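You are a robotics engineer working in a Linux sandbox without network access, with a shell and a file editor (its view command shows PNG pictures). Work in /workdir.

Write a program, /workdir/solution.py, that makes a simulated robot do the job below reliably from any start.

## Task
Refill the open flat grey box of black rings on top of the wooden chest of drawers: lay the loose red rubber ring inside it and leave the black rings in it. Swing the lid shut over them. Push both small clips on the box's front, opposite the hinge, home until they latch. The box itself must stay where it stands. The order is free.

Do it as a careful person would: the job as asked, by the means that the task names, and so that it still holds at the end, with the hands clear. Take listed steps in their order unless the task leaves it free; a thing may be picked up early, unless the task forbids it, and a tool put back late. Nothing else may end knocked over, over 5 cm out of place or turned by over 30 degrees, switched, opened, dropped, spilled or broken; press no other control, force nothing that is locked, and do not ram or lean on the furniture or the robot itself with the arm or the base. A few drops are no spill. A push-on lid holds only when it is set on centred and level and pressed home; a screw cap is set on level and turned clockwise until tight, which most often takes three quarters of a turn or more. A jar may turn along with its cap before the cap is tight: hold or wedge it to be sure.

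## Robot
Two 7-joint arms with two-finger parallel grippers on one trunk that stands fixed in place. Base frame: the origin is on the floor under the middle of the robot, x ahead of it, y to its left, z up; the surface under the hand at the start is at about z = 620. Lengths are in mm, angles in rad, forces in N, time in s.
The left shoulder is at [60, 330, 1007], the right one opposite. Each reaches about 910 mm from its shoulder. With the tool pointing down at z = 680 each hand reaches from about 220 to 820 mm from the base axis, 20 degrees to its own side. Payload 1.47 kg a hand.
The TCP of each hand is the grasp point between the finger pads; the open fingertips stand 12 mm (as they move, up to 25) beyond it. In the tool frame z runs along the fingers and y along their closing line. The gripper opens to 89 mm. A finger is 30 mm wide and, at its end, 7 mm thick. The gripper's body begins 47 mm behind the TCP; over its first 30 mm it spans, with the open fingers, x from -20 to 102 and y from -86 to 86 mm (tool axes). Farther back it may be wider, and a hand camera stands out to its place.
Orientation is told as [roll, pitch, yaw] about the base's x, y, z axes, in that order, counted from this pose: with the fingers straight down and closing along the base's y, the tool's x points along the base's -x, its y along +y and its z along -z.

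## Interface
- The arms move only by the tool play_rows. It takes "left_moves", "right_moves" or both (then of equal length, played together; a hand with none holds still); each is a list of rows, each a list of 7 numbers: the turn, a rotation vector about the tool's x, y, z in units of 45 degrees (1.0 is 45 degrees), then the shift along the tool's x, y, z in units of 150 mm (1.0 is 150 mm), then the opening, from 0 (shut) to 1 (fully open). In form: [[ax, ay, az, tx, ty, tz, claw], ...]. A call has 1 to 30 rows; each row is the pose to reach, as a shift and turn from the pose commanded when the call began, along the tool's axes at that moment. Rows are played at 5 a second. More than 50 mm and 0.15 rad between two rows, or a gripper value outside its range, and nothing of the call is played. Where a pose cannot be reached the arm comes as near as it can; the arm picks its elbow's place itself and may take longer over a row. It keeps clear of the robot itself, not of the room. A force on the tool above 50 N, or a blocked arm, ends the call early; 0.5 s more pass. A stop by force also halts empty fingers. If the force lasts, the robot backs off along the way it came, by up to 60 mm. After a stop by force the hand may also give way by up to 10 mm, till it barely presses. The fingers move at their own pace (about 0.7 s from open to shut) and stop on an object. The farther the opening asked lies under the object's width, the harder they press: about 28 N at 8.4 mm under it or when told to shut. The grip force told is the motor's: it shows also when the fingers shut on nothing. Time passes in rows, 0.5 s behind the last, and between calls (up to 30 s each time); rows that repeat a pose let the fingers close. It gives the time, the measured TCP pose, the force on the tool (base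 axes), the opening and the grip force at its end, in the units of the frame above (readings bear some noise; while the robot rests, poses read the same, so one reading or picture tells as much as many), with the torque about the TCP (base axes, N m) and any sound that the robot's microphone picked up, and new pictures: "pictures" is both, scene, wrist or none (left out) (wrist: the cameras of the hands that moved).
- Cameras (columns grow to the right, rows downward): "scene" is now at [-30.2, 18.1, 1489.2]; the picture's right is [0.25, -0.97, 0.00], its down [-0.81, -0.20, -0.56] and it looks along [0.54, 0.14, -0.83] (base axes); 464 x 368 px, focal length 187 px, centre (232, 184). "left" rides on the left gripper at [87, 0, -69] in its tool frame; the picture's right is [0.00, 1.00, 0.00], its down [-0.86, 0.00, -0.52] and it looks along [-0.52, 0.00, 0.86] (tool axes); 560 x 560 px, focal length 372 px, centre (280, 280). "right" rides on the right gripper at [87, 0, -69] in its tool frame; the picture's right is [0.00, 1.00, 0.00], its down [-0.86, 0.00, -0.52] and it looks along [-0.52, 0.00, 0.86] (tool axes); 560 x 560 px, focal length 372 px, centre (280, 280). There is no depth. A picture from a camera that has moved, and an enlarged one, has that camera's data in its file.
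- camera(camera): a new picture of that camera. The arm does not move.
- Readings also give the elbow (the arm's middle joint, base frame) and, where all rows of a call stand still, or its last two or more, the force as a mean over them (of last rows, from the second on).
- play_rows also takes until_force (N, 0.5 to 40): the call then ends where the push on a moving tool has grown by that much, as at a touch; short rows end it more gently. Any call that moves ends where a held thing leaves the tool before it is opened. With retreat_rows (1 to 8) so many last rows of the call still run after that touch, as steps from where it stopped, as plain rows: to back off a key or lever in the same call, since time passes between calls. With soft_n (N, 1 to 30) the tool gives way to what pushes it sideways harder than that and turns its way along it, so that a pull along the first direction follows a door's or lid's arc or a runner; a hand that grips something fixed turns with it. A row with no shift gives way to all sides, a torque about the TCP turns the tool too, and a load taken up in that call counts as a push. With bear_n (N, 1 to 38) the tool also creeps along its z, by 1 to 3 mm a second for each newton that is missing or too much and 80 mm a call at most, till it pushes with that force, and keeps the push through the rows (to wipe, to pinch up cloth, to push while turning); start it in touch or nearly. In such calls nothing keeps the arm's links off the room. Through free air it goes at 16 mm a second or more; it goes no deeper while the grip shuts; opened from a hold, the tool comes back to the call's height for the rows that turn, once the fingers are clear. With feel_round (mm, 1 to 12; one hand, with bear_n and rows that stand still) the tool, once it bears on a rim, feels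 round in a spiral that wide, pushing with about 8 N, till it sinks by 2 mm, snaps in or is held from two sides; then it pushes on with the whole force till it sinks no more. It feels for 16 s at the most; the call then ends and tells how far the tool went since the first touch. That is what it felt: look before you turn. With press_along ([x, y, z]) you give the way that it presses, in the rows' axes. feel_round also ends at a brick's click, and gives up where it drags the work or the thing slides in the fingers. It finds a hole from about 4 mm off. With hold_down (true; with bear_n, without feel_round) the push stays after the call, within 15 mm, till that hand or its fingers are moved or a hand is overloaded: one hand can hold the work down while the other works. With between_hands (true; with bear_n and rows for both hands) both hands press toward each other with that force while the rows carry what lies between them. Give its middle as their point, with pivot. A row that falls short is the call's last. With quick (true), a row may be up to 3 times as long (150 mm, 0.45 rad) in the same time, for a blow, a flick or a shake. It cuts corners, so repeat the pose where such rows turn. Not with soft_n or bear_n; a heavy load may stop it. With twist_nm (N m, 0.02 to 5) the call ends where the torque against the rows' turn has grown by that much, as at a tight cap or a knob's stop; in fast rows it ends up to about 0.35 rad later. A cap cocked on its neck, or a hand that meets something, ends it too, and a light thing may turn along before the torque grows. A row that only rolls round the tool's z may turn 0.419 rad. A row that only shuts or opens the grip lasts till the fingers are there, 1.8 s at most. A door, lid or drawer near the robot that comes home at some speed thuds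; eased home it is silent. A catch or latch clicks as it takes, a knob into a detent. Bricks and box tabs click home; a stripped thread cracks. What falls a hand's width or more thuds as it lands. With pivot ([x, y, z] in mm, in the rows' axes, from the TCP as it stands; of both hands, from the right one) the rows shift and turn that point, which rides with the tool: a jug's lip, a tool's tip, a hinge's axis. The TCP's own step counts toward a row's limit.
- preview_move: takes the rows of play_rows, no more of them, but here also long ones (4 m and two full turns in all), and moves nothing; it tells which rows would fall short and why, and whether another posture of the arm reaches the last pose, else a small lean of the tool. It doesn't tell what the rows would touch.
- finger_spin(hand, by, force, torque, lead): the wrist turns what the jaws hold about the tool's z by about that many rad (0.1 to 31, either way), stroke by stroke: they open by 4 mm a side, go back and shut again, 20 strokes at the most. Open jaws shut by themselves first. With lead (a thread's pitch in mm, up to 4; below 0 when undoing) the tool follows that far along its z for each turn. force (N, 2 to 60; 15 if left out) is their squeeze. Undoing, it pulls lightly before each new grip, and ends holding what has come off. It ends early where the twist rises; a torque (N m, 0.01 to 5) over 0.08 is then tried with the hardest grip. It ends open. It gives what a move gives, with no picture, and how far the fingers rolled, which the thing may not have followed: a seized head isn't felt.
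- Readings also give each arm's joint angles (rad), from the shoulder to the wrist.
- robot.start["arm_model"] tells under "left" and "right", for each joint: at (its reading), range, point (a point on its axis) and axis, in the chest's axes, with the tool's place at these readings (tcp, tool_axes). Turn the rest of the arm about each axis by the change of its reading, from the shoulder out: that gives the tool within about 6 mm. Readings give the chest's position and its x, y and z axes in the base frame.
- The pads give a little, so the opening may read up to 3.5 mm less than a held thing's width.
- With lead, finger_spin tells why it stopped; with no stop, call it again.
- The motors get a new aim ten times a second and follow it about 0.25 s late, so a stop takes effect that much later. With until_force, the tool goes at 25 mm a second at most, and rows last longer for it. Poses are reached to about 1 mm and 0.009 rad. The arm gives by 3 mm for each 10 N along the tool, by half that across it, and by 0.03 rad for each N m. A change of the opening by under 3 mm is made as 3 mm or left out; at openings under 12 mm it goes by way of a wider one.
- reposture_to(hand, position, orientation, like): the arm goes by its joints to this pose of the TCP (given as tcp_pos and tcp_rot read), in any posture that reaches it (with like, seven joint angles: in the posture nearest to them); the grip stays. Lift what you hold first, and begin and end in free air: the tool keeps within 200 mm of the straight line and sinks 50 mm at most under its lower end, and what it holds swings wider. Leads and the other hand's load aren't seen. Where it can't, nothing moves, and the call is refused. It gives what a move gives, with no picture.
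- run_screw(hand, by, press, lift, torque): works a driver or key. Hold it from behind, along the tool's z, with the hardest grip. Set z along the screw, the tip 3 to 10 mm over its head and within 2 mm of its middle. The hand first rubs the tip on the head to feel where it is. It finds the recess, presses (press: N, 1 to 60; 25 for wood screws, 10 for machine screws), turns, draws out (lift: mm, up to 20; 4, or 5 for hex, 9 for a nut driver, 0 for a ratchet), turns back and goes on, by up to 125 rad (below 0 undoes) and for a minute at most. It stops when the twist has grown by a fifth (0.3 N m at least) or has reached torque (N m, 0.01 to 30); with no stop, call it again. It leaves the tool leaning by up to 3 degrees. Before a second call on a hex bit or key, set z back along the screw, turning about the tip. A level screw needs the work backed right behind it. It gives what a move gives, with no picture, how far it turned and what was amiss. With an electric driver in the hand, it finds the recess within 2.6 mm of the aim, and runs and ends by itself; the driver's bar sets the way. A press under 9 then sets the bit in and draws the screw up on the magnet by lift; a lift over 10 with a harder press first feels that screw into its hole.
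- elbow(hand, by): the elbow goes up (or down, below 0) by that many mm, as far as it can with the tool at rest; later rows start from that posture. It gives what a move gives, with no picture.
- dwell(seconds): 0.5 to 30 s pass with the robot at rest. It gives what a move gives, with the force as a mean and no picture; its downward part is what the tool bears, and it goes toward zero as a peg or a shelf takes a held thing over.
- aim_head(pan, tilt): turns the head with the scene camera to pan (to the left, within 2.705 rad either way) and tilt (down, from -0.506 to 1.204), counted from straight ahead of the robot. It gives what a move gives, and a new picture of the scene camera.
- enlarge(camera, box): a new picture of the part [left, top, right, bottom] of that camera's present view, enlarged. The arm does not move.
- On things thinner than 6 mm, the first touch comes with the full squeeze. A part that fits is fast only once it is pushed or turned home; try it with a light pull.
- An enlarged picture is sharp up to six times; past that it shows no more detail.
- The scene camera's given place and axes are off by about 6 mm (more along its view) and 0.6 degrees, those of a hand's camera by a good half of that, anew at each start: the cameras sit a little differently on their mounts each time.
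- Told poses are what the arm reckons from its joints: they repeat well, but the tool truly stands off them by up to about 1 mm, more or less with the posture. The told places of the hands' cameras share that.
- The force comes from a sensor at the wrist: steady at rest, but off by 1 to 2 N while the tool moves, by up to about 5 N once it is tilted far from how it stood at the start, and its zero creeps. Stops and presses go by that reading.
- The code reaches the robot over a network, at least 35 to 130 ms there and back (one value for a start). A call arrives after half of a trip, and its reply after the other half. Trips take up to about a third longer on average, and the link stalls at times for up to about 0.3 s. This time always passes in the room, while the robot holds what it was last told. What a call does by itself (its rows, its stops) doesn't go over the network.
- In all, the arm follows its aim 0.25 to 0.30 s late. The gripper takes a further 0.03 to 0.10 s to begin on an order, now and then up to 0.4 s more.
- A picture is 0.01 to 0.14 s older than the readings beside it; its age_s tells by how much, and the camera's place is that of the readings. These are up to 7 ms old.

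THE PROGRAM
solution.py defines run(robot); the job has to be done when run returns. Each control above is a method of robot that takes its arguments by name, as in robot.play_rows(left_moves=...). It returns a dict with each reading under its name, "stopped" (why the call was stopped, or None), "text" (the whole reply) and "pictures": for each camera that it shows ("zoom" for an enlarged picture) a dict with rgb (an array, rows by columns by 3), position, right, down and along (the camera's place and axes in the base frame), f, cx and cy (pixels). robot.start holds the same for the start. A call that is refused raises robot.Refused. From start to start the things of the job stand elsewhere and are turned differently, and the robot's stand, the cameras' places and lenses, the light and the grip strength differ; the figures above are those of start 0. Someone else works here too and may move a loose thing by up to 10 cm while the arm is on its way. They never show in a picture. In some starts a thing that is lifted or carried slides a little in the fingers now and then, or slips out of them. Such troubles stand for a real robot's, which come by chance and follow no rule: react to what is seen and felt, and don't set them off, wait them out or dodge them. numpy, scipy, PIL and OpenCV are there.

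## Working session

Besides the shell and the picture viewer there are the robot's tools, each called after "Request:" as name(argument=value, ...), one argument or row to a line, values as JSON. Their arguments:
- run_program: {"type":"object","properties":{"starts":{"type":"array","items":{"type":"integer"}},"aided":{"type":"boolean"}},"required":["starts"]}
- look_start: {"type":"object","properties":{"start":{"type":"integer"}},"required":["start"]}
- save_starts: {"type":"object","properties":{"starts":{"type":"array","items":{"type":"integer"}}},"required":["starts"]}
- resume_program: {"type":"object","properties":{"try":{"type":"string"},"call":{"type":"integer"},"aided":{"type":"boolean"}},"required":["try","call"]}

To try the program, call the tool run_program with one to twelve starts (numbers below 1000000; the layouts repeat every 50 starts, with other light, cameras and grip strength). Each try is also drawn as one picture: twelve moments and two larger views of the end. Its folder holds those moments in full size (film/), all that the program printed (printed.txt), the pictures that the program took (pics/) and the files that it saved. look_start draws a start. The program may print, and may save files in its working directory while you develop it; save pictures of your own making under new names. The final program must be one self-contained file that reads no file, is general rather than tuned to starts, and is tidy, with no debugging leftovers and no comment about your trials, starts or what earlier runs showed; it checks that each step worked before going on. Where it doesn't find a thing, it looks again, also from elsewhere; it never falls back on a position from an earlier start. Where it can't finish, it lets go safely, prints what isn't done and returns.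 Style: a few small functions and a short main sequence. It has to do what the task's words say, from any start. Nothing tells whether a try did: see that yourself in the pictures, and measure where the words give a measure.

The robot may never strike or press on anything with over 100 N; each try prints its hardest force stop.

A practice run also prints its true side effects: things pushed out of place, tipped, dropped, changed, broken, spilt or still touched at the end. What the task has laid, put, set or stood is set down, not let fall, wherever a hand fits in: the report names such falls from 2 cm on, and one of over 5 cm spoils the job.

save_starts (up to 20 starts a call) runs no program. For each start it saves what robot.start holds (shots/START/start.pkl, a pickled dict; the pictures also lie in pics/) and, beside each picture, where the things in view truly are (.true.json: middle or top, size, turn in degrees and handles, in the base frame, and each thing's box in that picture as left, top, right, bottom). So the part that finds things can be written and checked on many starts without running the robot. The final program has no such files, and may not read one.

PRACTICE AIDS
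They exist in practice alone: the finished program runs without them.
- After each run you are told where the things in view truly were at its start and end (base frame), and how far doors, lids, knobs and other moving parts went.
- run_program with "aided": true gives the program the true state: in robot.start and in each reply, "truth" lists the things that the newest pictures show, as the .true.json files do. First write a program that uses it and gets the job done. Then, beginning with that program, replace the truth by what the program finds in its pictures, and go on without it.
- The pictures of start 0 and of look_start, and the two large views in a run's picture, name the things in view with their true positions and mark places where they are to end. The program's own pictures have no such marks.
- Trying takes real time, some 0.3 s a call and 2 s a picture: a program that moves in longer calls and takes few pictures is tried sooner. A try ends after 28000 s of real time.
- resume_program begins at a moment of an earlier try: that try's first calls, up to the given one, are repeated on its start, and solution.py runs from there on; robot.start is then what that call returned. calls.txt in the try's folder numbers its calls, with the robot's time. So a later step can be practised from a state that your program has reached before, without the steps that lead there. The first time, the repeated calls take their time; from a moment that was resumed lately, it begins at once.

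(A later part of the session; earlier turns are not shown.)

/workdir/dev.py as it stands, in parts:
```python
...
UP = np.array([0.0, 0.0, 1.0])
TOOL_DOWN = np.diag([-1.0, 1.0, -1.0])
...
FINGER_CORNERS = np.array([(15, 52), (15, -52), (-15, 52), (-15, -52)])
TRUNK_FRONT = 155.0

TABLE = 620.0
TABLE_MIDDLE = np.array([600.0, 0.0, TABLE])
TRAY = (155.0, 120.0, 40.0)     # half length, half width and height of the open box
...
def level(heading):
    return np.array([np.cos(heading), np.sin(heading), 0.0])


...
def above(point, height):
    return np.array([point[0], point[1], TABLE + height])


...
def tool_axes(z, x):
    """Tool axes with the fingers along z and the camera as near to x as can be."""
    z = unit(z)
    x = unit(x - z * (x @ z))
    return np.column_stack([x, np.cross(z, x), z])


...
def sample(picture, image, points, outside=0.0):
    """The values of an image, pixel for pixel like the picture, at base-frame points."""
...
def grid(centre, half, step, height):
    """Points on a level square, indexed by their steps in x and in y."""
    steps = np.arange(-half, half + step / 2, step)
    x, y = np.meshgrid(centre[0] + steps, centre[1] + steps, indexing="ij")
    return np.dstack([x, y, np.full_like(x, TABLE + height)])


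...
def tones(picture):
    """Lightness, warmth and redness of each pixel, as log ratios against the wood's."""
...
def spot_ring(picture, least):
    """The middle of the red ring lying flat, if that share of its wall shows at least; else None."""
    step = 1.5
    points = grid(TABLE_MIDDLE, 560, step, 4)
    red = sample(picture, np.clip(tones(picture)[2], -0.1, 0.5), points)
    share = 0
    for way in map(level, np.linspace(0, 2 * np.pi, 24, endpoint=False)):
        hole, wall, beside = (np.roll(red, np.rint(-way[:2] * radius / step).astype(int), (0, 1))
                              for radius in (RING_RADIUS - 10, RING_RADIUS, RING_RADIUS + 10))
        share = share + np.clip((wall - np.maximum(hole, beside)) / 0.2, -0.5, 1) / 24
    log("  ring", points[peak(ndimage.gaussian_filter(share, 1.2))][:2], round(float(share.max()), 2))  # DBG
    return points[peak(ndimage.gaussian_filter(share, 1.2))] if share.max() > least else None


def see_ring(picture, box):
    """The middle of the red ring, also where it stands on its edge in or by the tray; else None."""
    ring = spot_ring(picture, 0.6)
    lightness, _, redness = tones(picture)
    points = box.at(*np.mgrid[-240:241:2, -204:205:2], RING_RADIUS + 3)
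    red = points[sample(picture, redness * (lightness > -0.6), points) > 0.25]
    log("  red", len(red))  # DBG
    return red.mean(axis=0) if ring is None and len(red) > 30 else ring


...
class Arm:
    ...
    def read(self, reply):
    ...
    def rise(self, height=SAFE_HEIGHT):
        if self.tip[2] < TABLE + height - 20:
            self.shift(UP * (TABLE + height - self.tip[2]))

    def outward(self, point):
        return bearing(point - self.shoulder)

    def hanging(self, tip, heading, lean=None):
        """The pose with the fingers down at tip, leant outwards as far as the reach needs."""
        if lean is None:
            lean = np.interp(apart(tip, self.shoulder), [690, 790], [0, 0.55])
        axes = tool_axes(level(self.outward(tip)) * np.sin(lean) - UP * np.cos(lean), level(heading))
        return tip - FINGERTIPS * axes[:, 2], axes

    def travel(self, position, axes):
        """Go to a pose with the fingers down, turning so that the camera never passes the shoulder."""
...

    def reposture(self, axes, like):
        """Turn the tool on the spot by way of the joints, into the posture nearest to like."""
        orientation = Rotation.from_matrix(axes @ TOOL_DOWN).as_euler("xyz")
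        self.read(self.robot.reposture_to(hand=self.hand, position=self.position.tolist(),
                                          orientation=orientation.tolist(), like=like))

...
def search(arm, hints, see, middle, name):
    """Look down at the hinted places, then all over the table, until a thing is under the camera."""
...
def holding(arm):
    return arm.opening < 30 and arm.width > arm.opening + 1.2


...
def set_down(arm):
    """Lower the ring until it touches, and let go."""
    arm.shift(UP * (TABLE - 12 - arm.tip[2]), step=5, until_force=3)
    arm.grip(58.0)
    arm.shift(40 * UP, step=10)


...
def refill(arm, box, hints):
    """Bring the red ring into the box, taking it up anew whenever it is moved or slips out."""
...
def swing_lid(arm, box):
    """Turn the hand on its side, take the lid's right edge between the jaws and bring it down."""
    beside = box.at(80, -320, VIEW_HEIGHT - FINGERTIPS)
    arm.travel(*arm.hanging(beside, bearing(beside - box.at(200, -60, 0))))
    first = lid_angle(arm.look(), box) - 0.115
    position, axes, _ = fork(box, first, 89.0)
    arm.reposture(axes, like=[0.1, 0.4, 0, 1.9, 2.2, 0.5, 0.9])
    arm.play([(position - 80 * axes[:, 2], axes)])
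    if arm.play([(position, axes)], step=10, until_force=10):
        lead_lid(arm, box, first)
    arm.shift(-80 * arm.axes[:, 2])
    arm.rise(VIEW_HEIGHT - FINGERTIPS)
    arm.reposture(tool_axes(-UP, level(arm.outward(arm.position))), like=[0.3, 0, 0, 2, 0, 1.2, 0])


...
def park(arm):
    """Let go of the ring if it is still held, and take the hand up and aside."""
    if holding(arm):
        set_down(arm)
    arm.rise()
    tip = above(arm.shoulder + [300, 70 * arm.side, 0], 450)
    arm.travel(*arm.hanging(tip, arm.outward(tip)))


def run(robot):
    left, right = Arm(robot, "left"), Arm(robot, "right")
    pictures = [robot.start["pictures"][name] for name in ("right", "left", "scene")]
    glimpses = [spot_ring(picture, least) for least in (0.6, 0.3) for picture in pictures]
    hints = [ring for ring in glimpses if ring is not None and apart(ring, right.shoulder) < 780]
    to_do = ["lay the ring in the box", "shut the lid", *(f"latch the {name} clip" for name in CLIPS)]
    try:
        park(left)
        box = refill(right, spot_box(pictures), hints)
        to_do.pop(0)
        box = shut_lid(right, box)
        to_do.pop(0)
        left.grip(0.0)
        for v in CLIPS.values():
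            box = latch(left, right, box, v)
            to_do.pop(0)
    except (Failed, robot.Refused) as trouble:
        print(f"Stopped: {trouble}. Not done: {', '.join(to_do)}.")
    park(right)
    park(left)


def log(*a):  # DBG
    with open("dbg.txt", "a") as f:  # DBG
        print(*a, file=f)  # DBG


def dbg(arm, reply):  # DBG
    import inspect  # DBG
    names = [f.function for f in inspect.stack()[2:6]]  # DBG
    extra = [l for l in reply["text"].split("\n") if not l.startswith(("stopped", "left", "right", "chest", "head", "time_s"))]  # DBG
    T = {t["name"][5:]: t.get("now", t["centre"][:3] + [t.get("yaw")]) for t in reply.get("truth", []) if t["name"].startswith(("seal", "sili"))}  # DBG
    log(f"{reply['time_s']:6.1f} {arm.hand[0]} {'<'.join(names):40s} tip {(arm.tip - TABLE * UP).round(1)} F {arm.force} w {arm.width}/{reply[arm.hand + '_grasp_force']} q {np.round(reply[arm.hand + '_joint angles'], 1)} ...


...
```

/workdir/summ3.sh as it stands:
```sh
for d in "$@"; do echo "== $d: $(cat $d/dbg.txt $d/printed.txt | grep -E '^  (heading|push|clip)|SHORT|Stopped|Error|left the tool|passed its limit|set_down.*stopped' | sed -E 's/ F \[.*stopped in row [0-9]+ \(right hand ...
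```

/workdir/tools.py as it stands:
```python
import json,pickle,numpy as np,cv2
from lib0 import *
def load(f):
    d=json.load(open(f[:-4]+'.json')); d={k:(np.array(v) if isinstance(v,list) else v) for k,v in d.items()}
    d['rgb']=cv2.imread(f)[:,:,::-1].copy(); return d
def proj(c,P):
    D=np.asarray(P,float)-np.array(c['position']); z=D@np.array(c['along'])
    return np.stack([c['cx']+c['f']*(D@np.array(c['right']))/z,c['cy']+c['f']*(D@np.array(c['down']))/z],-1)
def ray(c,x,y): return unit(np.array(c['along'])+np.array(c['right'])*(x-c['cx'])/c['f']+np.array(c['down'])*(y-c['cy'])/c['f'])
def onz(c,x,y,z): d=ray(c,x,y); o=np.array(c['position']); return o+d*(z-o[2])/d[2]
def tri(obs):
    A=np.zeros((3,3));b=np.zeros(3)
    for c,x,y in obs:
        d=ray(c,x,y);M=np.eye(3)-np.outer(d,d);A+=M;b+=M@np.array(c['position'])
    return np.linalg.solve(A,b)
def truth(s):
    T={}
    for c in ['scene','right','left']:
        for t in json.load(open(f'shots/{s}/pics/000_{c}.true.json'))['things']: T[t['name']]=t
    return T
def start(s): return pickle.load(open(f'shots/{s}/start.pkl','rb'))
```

```bash
cd /workdir && python3 - <<'E'
s=open('dev.py').read()
def rep(old,new):
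    global s
    assert s.count(old)==1,(s.count(old),old)
    s=s.replace(old,new)
rep('''    def reposture(self, axes, like):
        """Turn the tool on the spot by way of the joints, into the posture nearest to like."""
        orientation = Rotation.from_matrix(axes @ TOOL_DOWN).as_euler("xyz")
        self.read(self.robot.reposture_to(hand=self.hand, position=self.position.tolist(),
''','''    def reposture(self, position, axes, like):
        """Go to a pose by way of the joints, into the posture nearest to like."""
        orientation = Rotation.from_matrix(axes @ TOOL_DOWN).as_euler("xyz")
        self.read(self.robot.reposture_to(hand=self.hand, position=position.tolist(),
''')
rep('''    arm.reposture(axes, like=[0.1, 0.4, 0, 1.9, 2.2, 0.5, 0.9])''','''    arm.reposture(arm.position, axes, WRIST_SIDEWAYS)''')
rep('''    arm.reposture(tool_axes(-UP, level(arm.outward(arm.position))), like=[0.3, 0, 0, 2, 0, 1.2, 0])''',
    '''    arm.reposture(arm.position, tool_axes(-UP, level(arm.outward(arm.position))), WRIST_DOWN)''')
rep('''TRUNK_FRONT = 155.0
''','''TRUNK_FRONT = 155.0
WRIST_DOWN = [0.3, 0, 0, 2, 0, 1.2, 0]                  # postures, as joint angles
WRIST_SIDEWAYS = [0.1, 0.4, 0, 1.9, 2.2, 0.5, 0.9]
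''')
rep('''    """Let go of the ring if it is still held, and take the hand up and aside."""
    if holding(arm):
        set_down(arm)
    arm.rise()
    tip = above(arm.shoulder + [300, 70 * arm.side, 0], 450)
    arm.travel(*arm.hanging(tip, arm.outward(tip)))
''','''    """Let go of the ring if it is still held, and take the hand up and aside with the wrist unwound."""
    if holding(arm):
        set_down(arm)
    arm.rise(450)
    tip = above(arm.shoulder + [300, 70 * arm.side, 0], 450)
    pose = arm.hanging(tip, arm.outward(tip))
    try:
        arm.reposture(*pose, WRIST_DOWN)
    except arm.robot.Refused:
        log("SHORT reposture refused")  # DBG
        arm.travel(*pose)
''')
rep('''        park(left)
        box = refill(''','''        park(left)
        park(right)
        box = refill(''')
open('dev.py','w').write(s)
E
cp dev.py solution.py
cat > t9.py <<'E'
import glob,json,os,re,numpy as np,sys
from multiprocessing import Pool
from scipy import ndimage
from tools import load
import solution as S
def score(picture,floor):
    step=1.5; points=S.grid(S.TABLE_MIDDLE,560,step,4)
    l,_,r=S.tones(picture)
    red=S.sample(picture,np.clip(r,-0.1,0.5)*(l>floor),points); share=0
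    for way in map(S.level,np.linspace(0,2*np.pi,24,endpoint=False)):
        hole,wall,beside=(np.roll(red,np.rint(-way[:2]*radius/step).astype(int),(0,1)) for radius in (9.5,19.5,29.5))
        share=share+np.clip((wall-np.maximum(hole,beside))/0.2,-0.5,1)/24
    return points,share
def job(a):
    f,ring=a; p=load(f); out=[]
    for floor in (-9,-1.0,-0.8):
        pts,sh=score(p,floor); d=np.hypot(pts[...,0]-ring[0],pts[...,1]-ring[1])
        out+= [sh[d<20].max(), sh[d>45].max()]
    ring_l=S.sample(p,S.tones(p)[0],np.array([ring+19.5*S.level(a) for a in np.linspace(0,6.28,24)]),9)
    return f,out,np.percentile(ring_l,15)
def ring_of(s):
    for f in glob.glob(f'shots/{s%50}/pics/*true.json'):
        d=json.load(open(f))
        for t in (d if isinstance(d,list) else d.get('things',d)):
            if t['name']=='silicone seal': return np.array(t['centre'])
jobs=[]
for d in glob.glob('runs/0[134][0258]_start*'):
    if not re.search(r'0(18|32|35|40)_',d): continue
    r=ring_of(int(d.split('start')[1]))
    if r is not None: jobs+=[(f,r) for f in sorted(glob.glob(d+'/pics/*_right.png'))[1:5]]
for d in glob.glob('shots/*'):
    r=ring_of(int(d.split('/')[1]))
    if r is not None: jobs+=[(f,r) for f in glob.glob(d+'/pics/000_right.png')]
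R=Pool(4).map(job,jobs); A=np.array([r[1] for r in R]); print(len(A))
for k,fl in enumerate((-9,-1.0,-0.8)):
    seen=A[:,0]>0.6
    print(fl,'true min/5%',A[seen,2*k].min().round(2),np.percentile(A[seen,2*k],5).round(2),'false top',np.sort(A[:,2*k+1])[-6:].round(2))
print('ring lightness',np.sort([r[2] for r,s in zip(R,seen) if s])[:8].round(2))
E
OMP_NUM_THREADS=1 timeout 560 python3 t9.py
```

```text
231
-9 true min/5% 0.61 1.0 false top [0.48 0.49 0.52 0.53 0.56 0.57]
-1.0 true min/5% 0.62 1.0 false top [0.41 0.42 0.42 0.43 0.43 0.45]
-0.8 true min/5% 0.6 1.0 false top [0.43 0.44 0.45 0.46 0.47 0.57]
ring lightness [-1.29 -1.22 -1.08 -0.67 -0.66 -0.63 -0.62 -0.6 ]
```

```bash
cd /workdir && python3 - <<'E'
s=open('dev.py').read()
old='''    red = sample(picture, np.clip(tones(picture)[2], -0.1, 0.5), points)
'''
new='''    lightness, _, redness = tones(picture)
    red = sample(picture, np.clip(redness, -0.1, 0.5) * (lightness > -1), points)
'''
assert s.count(old)==1
open('dev.py','w').write(s.replace(old,new))
E
cp dev.py solution.py
```

```text
(no output)
```

Request:
run_program(
  starts=[82,150,200,100,221,72],
  aided=false,
)

```text
start 82: the program ran to its end; ended at 182 s after 86 calls; force stops 0; side effects: none; picture: runs/042_start82/film.png
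truly, at the start (base frame, mm): silicone seal middle [290.0, 116.0, 623.0], turned 166.0 degrees; seal box middle [600.0, 50.0, 640.0], turned -120.0 degrees; seal box lid middle [802.0, -66.0, 803.0], turned to 110.0 degrees (shut 0.0, open 110.0); seal box left clip middle [480.0, 189.0, 664.0], turned to 30.0 degrees (shut 0.0, open 80.0); seal box right clip middle [420.0, 85.0, 664.0], turned to 30.0 degrees (shut 0.0, open 80.0)
truly, at the end (base frame, mm): silicone seal middle [588.0, 23.0, 626.0], turned 168.0 degrees; seal box middle [600.0, 51.0, 640.0], turned -120.0 degrees; seal box lid middle [600.0, 51.0, 681.0], turned to -0.0 degrees (shut 0.0, open 110.0); seal box left clip middle [491.0, 183.0, 668.0], turned to 0.0 degrees (shut 0.0, open 80.0); seal box right clip middle [431.0, 79.0, 668.0], turned to 0.0 degrees (shut 0.0, open 80.0); cap middle [340.0, -350.0, 749.0], turned 90.0 degrees; cap middle [400.0, -220.0, 749.0], turned 140.0 degrees; sample bottle middle [340.0, -350.0, 688.0], turned 90.0 degrees; ear defenders middle [400.0, 350.0, 661.0], turned 160.0 degrees
truly, parts that move: seal box lid turns from 0 (shut) to 110 (open) degrees: 110 at the start, -0 to 110 on the way, -0 at the end; seal box left clip turns from 0 (shut) to 80 (open) degrees: 30 at the start, -0 to 30.1 on the way, 0 at the end; seal box right clip turns from 0 (shut) to 80 (open) degrees: 30 at the start, -0 to 30.1 on the way, 0 at the end; top sheet stock chest drawer slides from 0 (shut) to 613 (open) mm: 0 at the start, 0 to 0 on the way, 0 at the end; second sheet stock chest drawer slides from 0 (shut) to 613 (open) mm: 0 at the start, 0 to 0 on the way, 0 at the end; third sheet stock chest drawer slides from 0 (shut) to 613 (open) mm: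 0 at the start, 0 to 0 on the way, 0 at the end; counting scale pan slides from -3 (shut) to 14 (open) mm: 0 at the start, 0 to 0 on the way, 0 at the end

start 150: the program ran to its end; ended at 215 s after 98 calls; force stops 0; side effects: none; picture: runs/042_start150/film.png
truly, at the start (base frame, mm): silicone seal middle [292.0, -11.0, 623.0], turned 85.0 degrees; seal box middle [682.0, 183.0, 640.0], turned -114.0 degrees; seal box lid middle [876.0, 96.0, 812.0], turned to 102.1 degrees (shut 0.0, open 110.0); seal box left clip middle [548.0, 308.0, 664.0], turned to 30.0 degrees (shut 0.0, open 80.0); seal box right clip middle [499.0, 199.0, 664.0], turned to 30.0 degrees (shut 0.0, open 80.0)
truly, at the end (base frame, mm): seal box middle [682.0, 184.0, 640.0], turned -114.0 degrees; seal box lid middle [682.0, 184.0, 681.0], turned to -0.0 degrees (shut 0.0, open 110.0); seal box left clip middle [561.0, 305.0, 668.0], turned to 0.0 degrees (shut 0.0, open 80.0); seal box right clip middle [511.0, 195.0, 668.0], turned to 0.0 degrees (shut 0.0, open 80.0); cap middle [328.0, -350.0, 749.0], turned 90.0 degrees; cap middle [388.0, -220.0, 749.0], turned 140.0 degrees; sample bottle middle [328.0, -350.0, 688.0], turned 90.0 degrees; ear defenders middle [388.0, 350.0, 661.0], turned 160.0 degrees
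truly, parts that move: seal box lid turns from 0 (shut) to 110 (open) degrees: 102.1 at the start, -0 to 102.1 on the way, -0 at the end; seal box left clip turns from 0 (shut) to 80 (open) degrees: 30 at the start, 0 to 30.1 on the way, 0 at the end; seal box right clip turns from 0 (shut) to 80 (open) degrees: 30 at the start, -0 to 30 on the way, 0 at the end; top sheet stock chest drawer slides from 0 (shut) to 613 (open) mm: 0 at the start, 0 to 0 on the way, 0 at the end; second sheet stock chest drawer slides from 0 (shut) to 613 (open) mm: 0 at the start, 0 to 0 on the way, 0 at the end; third sheet stock chest drawer slides from 0 (shut) to 613 (open) mm: 0 at the start, 0 to 0 on the way, 0 at the end; counting scale pan slides from -3 (shut) to 14 (open) mm: 0 at the start, 0 to 0 on the way, 0 at the end; bearing packer lid turns from 0 (shut) to 100 (open) degrees: -0 at the start, -0 to -0 on the way, -0 at the end

start 200: the program ran to its end; ended at 188 s after 84 calls; force stops 0; side effects: none; picture: runs/042_start200/film.png
truly, at the start (base frame, mm): silicone seal middle [292.0, -11.0, 623.0], turned 85.0 degrees; seal box middle [682.0, 183.0, 640.0], turned -114.0 degrees; seal box lid middle [876.0, 96.0, 812.0], turned to 102.1 degrees (shut 0.0, open 110.0); seal box left clip middle [548.0, 308.0, 664.0], turned to 30.0 degrees (shut 0.0, open 80.0); seal box right clip middle [499.0, 199.0, 664.0], turned to 30.0 degrees (shut 0.0, open 80.0)
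truly, at the end (base frame, mm): silicone seal middle [674.0, 156.0, 626.0], turned 87.0 degrees; seal box middle [682.0, 183.0, 640.0], turned -114.0 degrees; seal box lid middle [682.0, 183.0, 681.0], turned to -0.0 degrees (shut 0.0, open 110.0); seal box left clip middle [560.0, 304.0, 668.0], turned to 0.0 degrees (shut 0.0, open 80.0); seal box right clip middle [511.0, 195.0, 668.0], turned to 0.0 degrees (shut 0.0, open 80.0); cap middle [328.0, -350.0, 749.0], turned 90.0 degrees; cap middle [388.0, -220.0, 749.0], turned 140.0 degrees; sample bottle middle [328.0, -350.0, 688.0], turned 90.0 degrees; ear defenders middle [388.0, 350.0, 661.0], turned 160.0 degrees
truly, parts that move: seal box lid turns from 0 (shut) to 110 (open) degrees: 102.1 at the start, -0 to 102.1 on the way, -0 at the end; seal box left clip turns from 0 (shut) to 80 (open) degrees: 30 at the start, -0 to 30.1 on the way, 0 at the end; seal box right clip turns from 0 (shut) to 80 (open) degrees: 30 at the start, -0 to 30.1 on the way, 0 at the end; top sheet stock chest drawer slides from 0 (shut) to 613 (open) mm: 0 at the start, 0 to 0 on the way, 0 at the end; second sheet stock chest drawer slides from 0 (shut) to 613 (open) mm: 0 at the start, 0 to 0 on the way, 0 at the end; third sheet stock chest drawer slides from 0 (shut) to 613 (open) mm: 0 at the start, 0 to 0 on the way, 0 at the end; battery charger switch turns from 0 (shut) to 90 (open) degrees: 0 at the start, 0 to 0 on the way, 0 at the end; counting scale pan slides from -3 (shut) to 14 (open) mm: 0 at the start, 0 to 0 on the way, 0 at the end

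start 100: the program ran to its end; ended at 185 s after 87 calls; force stops 0; side effects: none; picture: runs/042_start100/film.png
truly, at the start (base frame, mm): silicone seal middle [292.0, -11.0, 623.0], turned 85.0 degrees; seal box middle [682.0, 182.0, 640.0], turned -114.0 degrees; seal box lid middle [876.0, 95.0, 812.0], turned to 102.1 degrees (shut 0.0, open 110.0); seal box left clip middle [548.0, 308.0, 664.0], turned to 30.0 degrees (shut 0.0, open 80.0); seal box right clip middle [499.0, 199.0, 664.0], turned to 30.0 degrees (shut 0.0, open 80.0); cap middle [388.0, -220.0, 749.0], turned 140.0 degrees
truly, at the end (base frame, mm): silicone seal middle [672.0, 153.0, 626.0], turned 85.0 degrees; seal box middle [682.0, 183.0, 640.0], turned -114.0 degrees; seal box lid middle [682.0, 183.0, 681.0], turned to -0.0 degrees (shut 0.0, open 110.0); seal box left clip middle [560.0, 304.0, 668.0], turned to 0.0 degrees (shut 0.0, open 80.0); seal box right clip middle [511.0, 194.0, 668.0], turned to 0.0 degrees (shut 0.0, open 80.0); cap middle [328.0, -350.0, 749.0], turned 90.0 degrees; cap middle [388.0, -220.0, 749.0], turned 140.0 degrees; sample bottle middle [328.0, -350.0, 688.0], turned 90.0 degrees; ear defenders middle [388.0, 350.0, 661.0], turned 160.0 degrees
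truly, parts that move: seal box lid turns from 0 (shut) to 110 (open) degrees: 102.1 at the start, -0 to 102.1 on the way, -0 at the end; seal box left clip turns from 0 (shut) to 80 (open) degrees: 30 at the start, -0 to 30.1 on the way, 0 at the end; seal box right clip turns from 0 (shut) to 80 (open) degrees: 30 at the start, -0 to 30.1 on the way, 0 at the end; top sheet stock chest drawer slides from 0 (shut) to 613 (open) mm: 0 at the start, 0 to 0 on the way, 0 at the end; second sheet stock chest drawer slides from 0 (shut) to 613 (open) mm: 0 at the start, 0 to 0 on the way, 0 at the end; third sheet stock chest drawer slides from 0 (shut) to 613 (open) mm: 0 at the start, 0 to 0 on the way, 0 at the end; counting scale pan slides from -3 (shut) to 14 (open) mm: 0 at the start, 0 to 0 on the way, 0 at the end; bearing packer lid turns from 0 (shut) to 100 (open) degrees: -0 at the start, -0 to -0 on the way, -0 at the end

start 221: the program ran to its end; ended at 181 s after 83 calls; force stops 0; side effects: none; picture: runs/042_start221/film.png
truly, at the start (base frame, mm): silicone seal middle [593.0, -198.0, 623.0], turned -57.0 degrees; seal box middle [647.0, 79.0, 640.0], turned -121.0 degrees; seal box lid middle [847.0, -40.0, 803.0], turned to 110.0 degrees (shut 0.0, open 110.0); seal box left clip middle [528.0, 219.0, 664.0], turned to 30.0 degrees (shut 0.0, open 80.0); seal box right clip middle [467.0, 116.0, 664.0], turned to 30.0 degrees (shut 0.0, open 80.0); cap middle [450.0, -188.0, 749.0], turned 140.0 degrees
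truly, at the end (base frame, mm): silicone seal middle [633.0, 51.0, 626.0], turned -58.0 degrees; seal box middle [647.0, 80.0, 640.0], turned -121.0 degrees; seal box lid middle [647.0, 80.0, 681.0], turned to -0.0 degrees (shut 0.0, open 110.0); seal box left clip middle [540.0, 213.0, 668.0], turned to 0.0 degrees (shut 0.0, open 80.0); seal box right clip middle [478.0, 110.0, 668.0], turned to 0.0 degrees (shut 0.0, open 80.0); cap middle [390.0, -318.0, 749.0], turned 90.0 degrees; cap middle [450.0, -188.0, 749.0], turned 140.0 degrees; sample bottle middle [390.0, -318.0, 688.0], turned 90.0 degrees; ear defenders middle [450.0, 382.0, 661.0], turned 160.0 degrees
truly, parts that move: seal box lid turns from 0 (shut) to 110 (open) degrees: 110 at the start, -0 to 110 on the way, -0 at the end; seal box left clip turns from 0 (shut) to 80 (open) degrees: 30 at the start, 0 to 30.1 on the way, 0 at the end; seal box right clip turns from 0 (shut) to 80 (open) degrees: 30 at the start, 0 to 30.1 on the way, 0 at the end; top sheet stock chest drawer slides from 0 (shut) to 613 (open) mm: 0 at the start, 0 to 0 on the way, 0 at the end; second sheet stock chest drawer slides from 0 (shut) to 613 (open) mm: 0 at the start, 0 to 0 on the way, 0 at the end; third sheet stock chest drawer slides from 0 (shut) to 613 (open) mm: 0 at the start, 0 to 0 on the way, 0 at the end; counting scale pan slides from -3 (shut) to 14 (open) mm: 0 at the start, 0 to 0 on the way, 0 at the end

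start 72: the program ran to its end; ended at 179 s after 85 calls; force stops 0; side effects: none; picture: runs/042_start72/film.png
truly, at the start (base frame, mm): silicone seal middle [400.0, 134.0, 623.0], turned 124.0 degrees; seal box middle [647.0, 44.0, 640.0], turned -121.0 degrees; seal box lid middle [847.0, -75.0, 803.0], turned to 110.0 degrees (shut 0.0, open 110.0); seal box left clip middle [528.0, 184.0, 664.0], turned to 30.0 degrees (shut 0.0, open 80.0); seal box right clip middle [467.0, 81.0, 664.0], turned to 30.0 degrees (shut 0.0, open 80.0)
truly, at the end (base frame, mm): silicone seal middle [635.0, 17.0, 626.0], turned 125.0 degrees; seal box middle [647.0, 45.0, 640.0], turned -121.0 degrees; seal box lid middle [647.0, 45.0, 681.0], turned to -0.0 degrees (shut 0.0, open 110.0); seal box left clip middle [540.0, 179.0, 668.0], turned to 0.0 degrees (shut 0.0, open 80.0); seal box right clip middle [479.0, 76.0, 668.0], turned to 0.0 degrees (shut 0.0, open 80.0); cap middle [390.0, -353.0, 749.0], turned 90.0 degrees; cap middle [450.0, -223.0, 749.0], turned 140.0 degrees; sample bottle middle [390.0, -353.0, 688.0], turned 90.0 degrees; ear defenders middle [450.0, 347.0, 661.0], turned 160.0 degrees
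truly, parts that move: seal box lid turns from 0 (shut) to 110 (open) degrees: 110 at the start, -0 to 110 on the way, -0 at the end; seal box left clip turns from 0 (shut) to 80 (open) degrees: 30 at the start, -0 to 30.1 on the way, 0 at the end; seal box right clip turns from 0 (shut) to 80 (open) degrees: 30 at the start, 0 to 30.1 on the way, 0 at the end; top sheet stock chest drawer slides from 0 (shut) to 613 (open) mm: 0 at the start, 0 to 0 on the way, 0 at the end; second sheet stock chest drawer slides from 0 (shut) to 613 (open) mm: 0 at the start, 0 to 0 on the way, 0 at the end; third sheet stock chest drawer slides from 0 (shut) to 613 (open) mm: 0 at the start, 0 to 0 on the way, 0 at the end
```

```bash
cd /workdir && bash summ3.sh runs/042_start*; grep -h "reposture<park" runs/042_start*/dbg.txt | awk '$1<30' | sed -E 's/ +/ /g; s/F \[.*\] w/w/' | cut -c1-140; sed -n '/heading/,/swing_lid/p' runs/042_start150/dbg.txt | grep -v "pick_up" | cut -c1-170; ls runs/042_start150/pics/*right.png | xargs -n1 basename | tr '\n' ' '
```

```text
== runs/042_start100:  heading 48 low True 35.0 35.0| 52.8 r shift<set_down<carry tip [669.9 150.8 16.7] touch | push True -18.8 -176.4 | clip -60.0 -0.98| push True -12.1 -176.1 | clip 60.0 -1.0|
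== runs/042_start150:  heading 48 low True 35.0 35.0| 43.1 r carry<refill<run tip [377.4 0.5 13.7] the held thing left the tool; | heading 43 low True 35.0 35.0| 84.8 r carry<refill<run tip [671.2 153. 49.3] the held thing left the tool; | push True -12.9 -177.5 | clip -60.0 -0.98| push True -9.0 -177.7 | clip 60.0 -1.0|
== runs/042_start200:  heading 48 low True 35.0 35.0| 54.5 r shift<set_down<carry tip [669.4 152.5 14.3] touch | push True -12.6 -176.2 | clip -60.0 -0.98| push True -8.0 -176.1 | clip 60.0 -1.0|
== runs/042_start221:  heading -1 low True 35.0 35.0| 48.0 r shift<set_down<carry tip [633.5 50.1 5.5] touch | push True -9.0 -177.3 | clip -60.0 -0.99| push True -13.5 -177.4 | clip 60.0 -1.0|
== runs/042_start72:  heading 140 low False 21.1 -1.3| 47.0 r shift<set_down<carry tip [634.8 16.6 5.5] touch | push True -12.2 -177.3 | clip -60.0 -0.99| push True -16.5 -176.1 | clip 60.0 -1.0|
== runs/042_start82:  heading 143 low True 35.0 23.0| 50.3 r shift<set_down<carry tip [587.6 21.6 4.4] touch | push True -15.6 -178.1 | clip -60.0 -0.93| push True -11.5 -177.4 | clip 60.0 -1.0|
 4.2 l reposture<park<run<<module> tip [360.3 399.8 450.2] w 88.7/0.0 q [-0.2 -0.6 -0. 2.2 -0. 1.5 0. ] 
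 7.9 r reposture<park<run<<module> tip [ 359.8 -400.3 450.3] w 88.7/0.0 q [-0.2 -0.6 -0. 2.2 -0. 1.5 0. ] 
 4.1 l reposture<park<run<<module> tip [359.4 399.8 449.8] w 88.8/0.1 q [-0.2 -0.6 0. 2.2 0. 1.5 -0. ] 
 7.5 r reposture<park<run<<module> tip [ 360. -400.4 450.3] w 88.8/0.0 q [-0.2 -0.6 -0. 2.2 -0. 1.5 0. ] 
 4.2 l reposture<park<run<<module> tip [359.9 400.6 450.1] w 88.8/0.1 q [-0.2 -0.6 -0. 2.2 -0. 1.5 0. ] 
 7.7 r reposture<park<run<<module> tip [ 359.4 -400.1 450.1] w 88.8/0.0 q [-0.2 -0.6 -0. 2.2 -0. 1.5 0. ] 
 3.8 l reposture<park<run<<module> tip [359.9 400.4 449.3] w 88.8/0.1 q [-0.2 -0.6 -0. 2.2 -0. 1.5 0. ] 
 7.5 r reposture<park<run<<module> tip [ 359.8 -400.1 449.8] w 88.8/0.1 q [-0.2 -0.6 -0. 2.2 -0. 1.5 0. ] 
 3.8 l reposture<park<run<<module> tip [360.2 400.2 449.5] w 88.7/0.1 q [-0.2 -0.6 -0. 2.2 -0. 1.5 0. ] 
 7.3 r reposture<park<run<<module> tip [ 359.8 -400.5 449.6] w 88.7/0.0 q [-0.2 -0.6 -0. 2.2 -0. 1.5 0. ] 
 4.2 l reposture<park<run<<module> tip [359.7 400.2 449.7] w 88.8/0.1 q [-0.2 -0.6 -0. 2.2 -0. 1.5 0. ] 
 7.7 r reposture<park<run<<module> tip [ 359.9 -400.2 449.7] w 88.8/0.0 q [-0.2 -0.6 -0. 2.2 -0. 1.5 0. ] 
  heading 48 low True 35.0 35.0
  ring [293.5 -11. ] 1.0
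  ring [293.5 -11. ] 1.0
  43.1 r play<carry<refill<run                    tip [377.4   0.5  13.7] F [-0.1  0.1  0.2] w 20.7/0.0 q [-1.4 -0.9  2.3  2.1  1.2  0.7 -0.9] stopped in row 6 (right han
  45.5 r play<shift<rise<look_down                tip [377.2   0.8 309.8] F [-0.1  0.1  0.1] w 20.7/0.1 q [-0.8 -0.6  1.4  2.1  0.6  1.2 -0.5] 
  48.0 r play<travel<look_down<search             tip [651.6 157.  308.7] F [ 0.2 -0.2  0. ] w 88.8/0.1 q [-1.9 -1.   2.1  1.1  1.   1.  -0.4] 
  cam [-3.9 -1.8  6.4] 0.76
  spot [670. 190.] -24 0.79
  fit [683.4 183.1] -24.16 0.138 dark 0.083
  ring [346.  -2.] 1.0
  red 0
  51.5 r play<travel<look_down<search             tip [364.8 -38.2 308.6] F [-0.1 -0.1  0.2] w 88.8/0.0 q [-1.4  0.4  2.   2.4  0.   0.9 -1.4] 
  cam [-3.8 -1.   6.2] 0.75
  ring [343.   -3.5] 1.0
  red 0
  heading 43 low True 35.0 35.0
  ring [344.5  -3.5] 1.0
  ring [344.5  -3.5] 1.0
  82.9 r play<carry<refill<run                    tip [637.   74.1  51.2] F [ 0.  -0.2  0.4] w 24.4/8.8 q [-2.3 -1.2  2.7  1.1  0.6  0.9 -0.4] 
  84.8 r play<carry<refill<run                    tip [671.2 153.   49.3] F [-0.3  0.   0.3] w 20.7/0.1 q [-2.2 -1.2  2.8  1.1  0.7  0.4 -0.5] stopped in row 6 (right han
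  87.0 r play<shift<rise<look_down                tip [670.9 152.4 310.6] F [-0.1  0.   0.2] w 20.7/0.0 q [-2.1 -0.8  2.5  1.2  0.6  0.8 -0.4] 
  88.7 r play<travel<look_down<search             tip [652.3 157.4 308.9] F [0.  0.  0.2] w 88.8/0.0 q [-2.1 -0.8  2.5  1.1  0.6  0.9 -0.3] 
  cam [-3.4 -2.1  6.1] 0.77
  spot [670. 190.] -24 0.78
  fit [683.5 183.4] -24.12 0.139 dark 0.085
  ring [677.5 157. ] 1.0
  red 110
  95.4 r play<travel<swing_lid<shut_lid           tip [ 626.2 -140.4  407.1] F [0.  0.  0.4] w 88.8/0.0 q [-2.1 -0.8  1.9  1.2  0.7  1.7  2.4] 
000_right.png 005_right.png 008_right.png 012_right.png 015_right.png 028_right.png 030_right.png 034_right.png 037_right.png 052_right.png 055_right.png 070_right.png 097_right.png 120_right.png 
```

```bash
cd /workdir && cat > t10.py <<'E'
import sys,re,numpy as np
for d in sys.argv[1:]:
    for hand in 'rl':
        Q=[np.array(m.group(1).split(),float) for l in open(d+'/dbg.txt') if re.match(r'\s*[\d.]+ '+hand+' ',l) and '__init__' not in l for m in [re.search(r' q \[([^]]*)\]',l)]]
        Q=np.array(Q); print(d[5:] if hand=='r' else ' '*len(d[5:]),hand,Q.min(0),Q.max(0))
E
python3 -c "
import pickle;s=pickle.load(open('shots/100/start.pkl','rb'));print(s['arm_model']['right']['range'])"; python3 t10.py runs/042_start* runs/035_start{50,23,20}; sed -n '/reposture<park/,/pick_up<refill<run/p' runs/042_start150/dbg.txt | grep " r " | sed -E 's/ +/ /g; s/F \[.*\] w/w/' | cut -c1-140 | head -5
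```

```text
[[-3.05433, 3.05433], [-2.02458, 2.05949], [-3.05433, 3.05433], [-0.05236, 3.15905], [-3.05433, 3.05433], [-1.65806, 3.10669], [-3.05433, 3.05433]]
042_start100 r [-2.1 -1.5 -0.6  0.6 -0.3  0.1 -2.1] [1.2 1.1 2.4 2.4 2.3 1.8 2.3]
             l [-0.5 -0.6 -0.   1.8 -0.4  0.3  0. ] [-0.1  0.6  0.5  2.4 -0.   1.5  1.8]
042_start150 r [-2.3 -1.2 -0.5  0.4 -0.3  0.1 -2.2] [1.1 1.2 2.9 2.4 2.3 1.7 2.4]
             l [-0.5 -0.6 -0.   1.8 -0.5  0.3  0. ] [-0.1  0.6  0.5  2.4 -0.   1.5  1.8]
042_start200 r [-2.1 -1.5 -0.6  0.6 -0.3  0.1 -2.2] [1.2 1.1 2.4 2.4 2.3 1.8 2.3]
             l [-0.4 -0.6 -0.   1.8 -0.4  0.3  0. ] [-0.1  0.6  0.5  2.4 -0.   1.5  1.7]
042_start221 r [-0.4 -0.6 -0.1  0.7 -0.3 -0.1 -1.3] [0.6 1.3 0.4 2.5 2.4 1.5 2.7]
             l [-0.3 -0.6 -0.   1.9 -0.5  0.3  0. ] [0.1 0.6 0.6 2.4 0.1 1.5 1.9]
042_start72 r [-0.4 -0.6 -0.2  0.9 -0.6 -0.2 -1.7] [0.6 1.2 0.6 2.5 2.4 1.5 2.6]
            l [-0.3 -0.6 -0.   1.9 -0.6  0.4  0. ] [0.1 0.6 0.7 2.4 0.1 1.5 2. ]
042_start82 r [-0.5 -0.6 -0.1  1.2 -0.6 -0.3 -1.7] [0.7 1.1 0.7 2.6 2.5 1.5 2.7]
            l [-0.5 -0.6 -0.   2.  -0.7  0.3  0. ] [0.  0.6 0.9 2.5 0.2 1.5 2.2]
035_start50 r [ 0.2 -0.6 -0.6  0.9 -0.5  0.1 -2. ] [1.2 1.3 0.5 2.5 2.3 1.5 2.7]
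            l [-0.3 -0.6 -0.1  2.1 -0.3  0.3  0.1] [ 0.1  0.6  0.3  2.4 -0.   1.5  1.6]
035_start23 r [-0.3 -0.6 -0.6  0.8 -0.2 -0.1 -1.7] [0.9 1.3 0.3 2.4 2.2 1.5 2.5]
            l [ 0.1 -0.6 -0.3  1.9 -0.2  0.4  0.1] [0.4 0.7 0.2 2.2 0.  1.5 1.7]
035_start20 r [-0.  -0.6 -1.1  1.  -0.1 -0.2 -1. ] [0.8 1.2 0.1 2.4 2.1 1.5 2.2]
            l [ 0.1 -0.6 -0.3  1.7 -0.2  0.5  0.1] [ 0.5  0.8  0.3  2.2 -0.   1.5  1.9]
 7.5 r reposture<park<run<<module> tip [ 360. -400.4 450.3] w 88.8/0.0 q [-0.2 -0.6 -0. 2.2 -0. 1.5 0. ] 
 11.8 r play<travel<look_down<search tip [622.6 163.3 306. ] w 88.8/0.0 q [ 0.5 0.7 0.3 1.3 -0.3 0.8 0.2] 
 16.2 r play<travel<look_down<search tip [317.3 -36.2 311.1] w 88.8/0.0 q [-0.2 -0.2 0.7 2.3 0.6 1.3 -2.2] 
 20.8 r play<travel<pick_up<refill tip [291.2 -10.8 309.4] w 69.9/0.0 q [-0.4 -0.7 1.1 2.3 0.6 1.2 -0.4] 
 22.3 r play<pick_up<refill<run tip [289.8 -11.1 219.9] w 69.9/0.1 q [-0.5 -0.6 1.4 2.4 0.7 1. -0.4] 
```

```bash
cd /workdir && sed -i 's/^WRIST_DOWN = .*/WRIST_DOWN = [0.7, 0, -0.4, 2, 0, 1.2, 0]               # postures, as joint angles/' dev.py && grep -n "^WRIST" dev.py && cp dev.py solution.py
```

```text
18:WRIST_DOWN = [0.7, 0, -0.4, 2, 0, 1.2, 0]               # postures, as joint angles
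19:WRIST_SIDEWAYS = [0.1, 0.4, 0, 1.9, 2.2, 0.5, 0.9]
```

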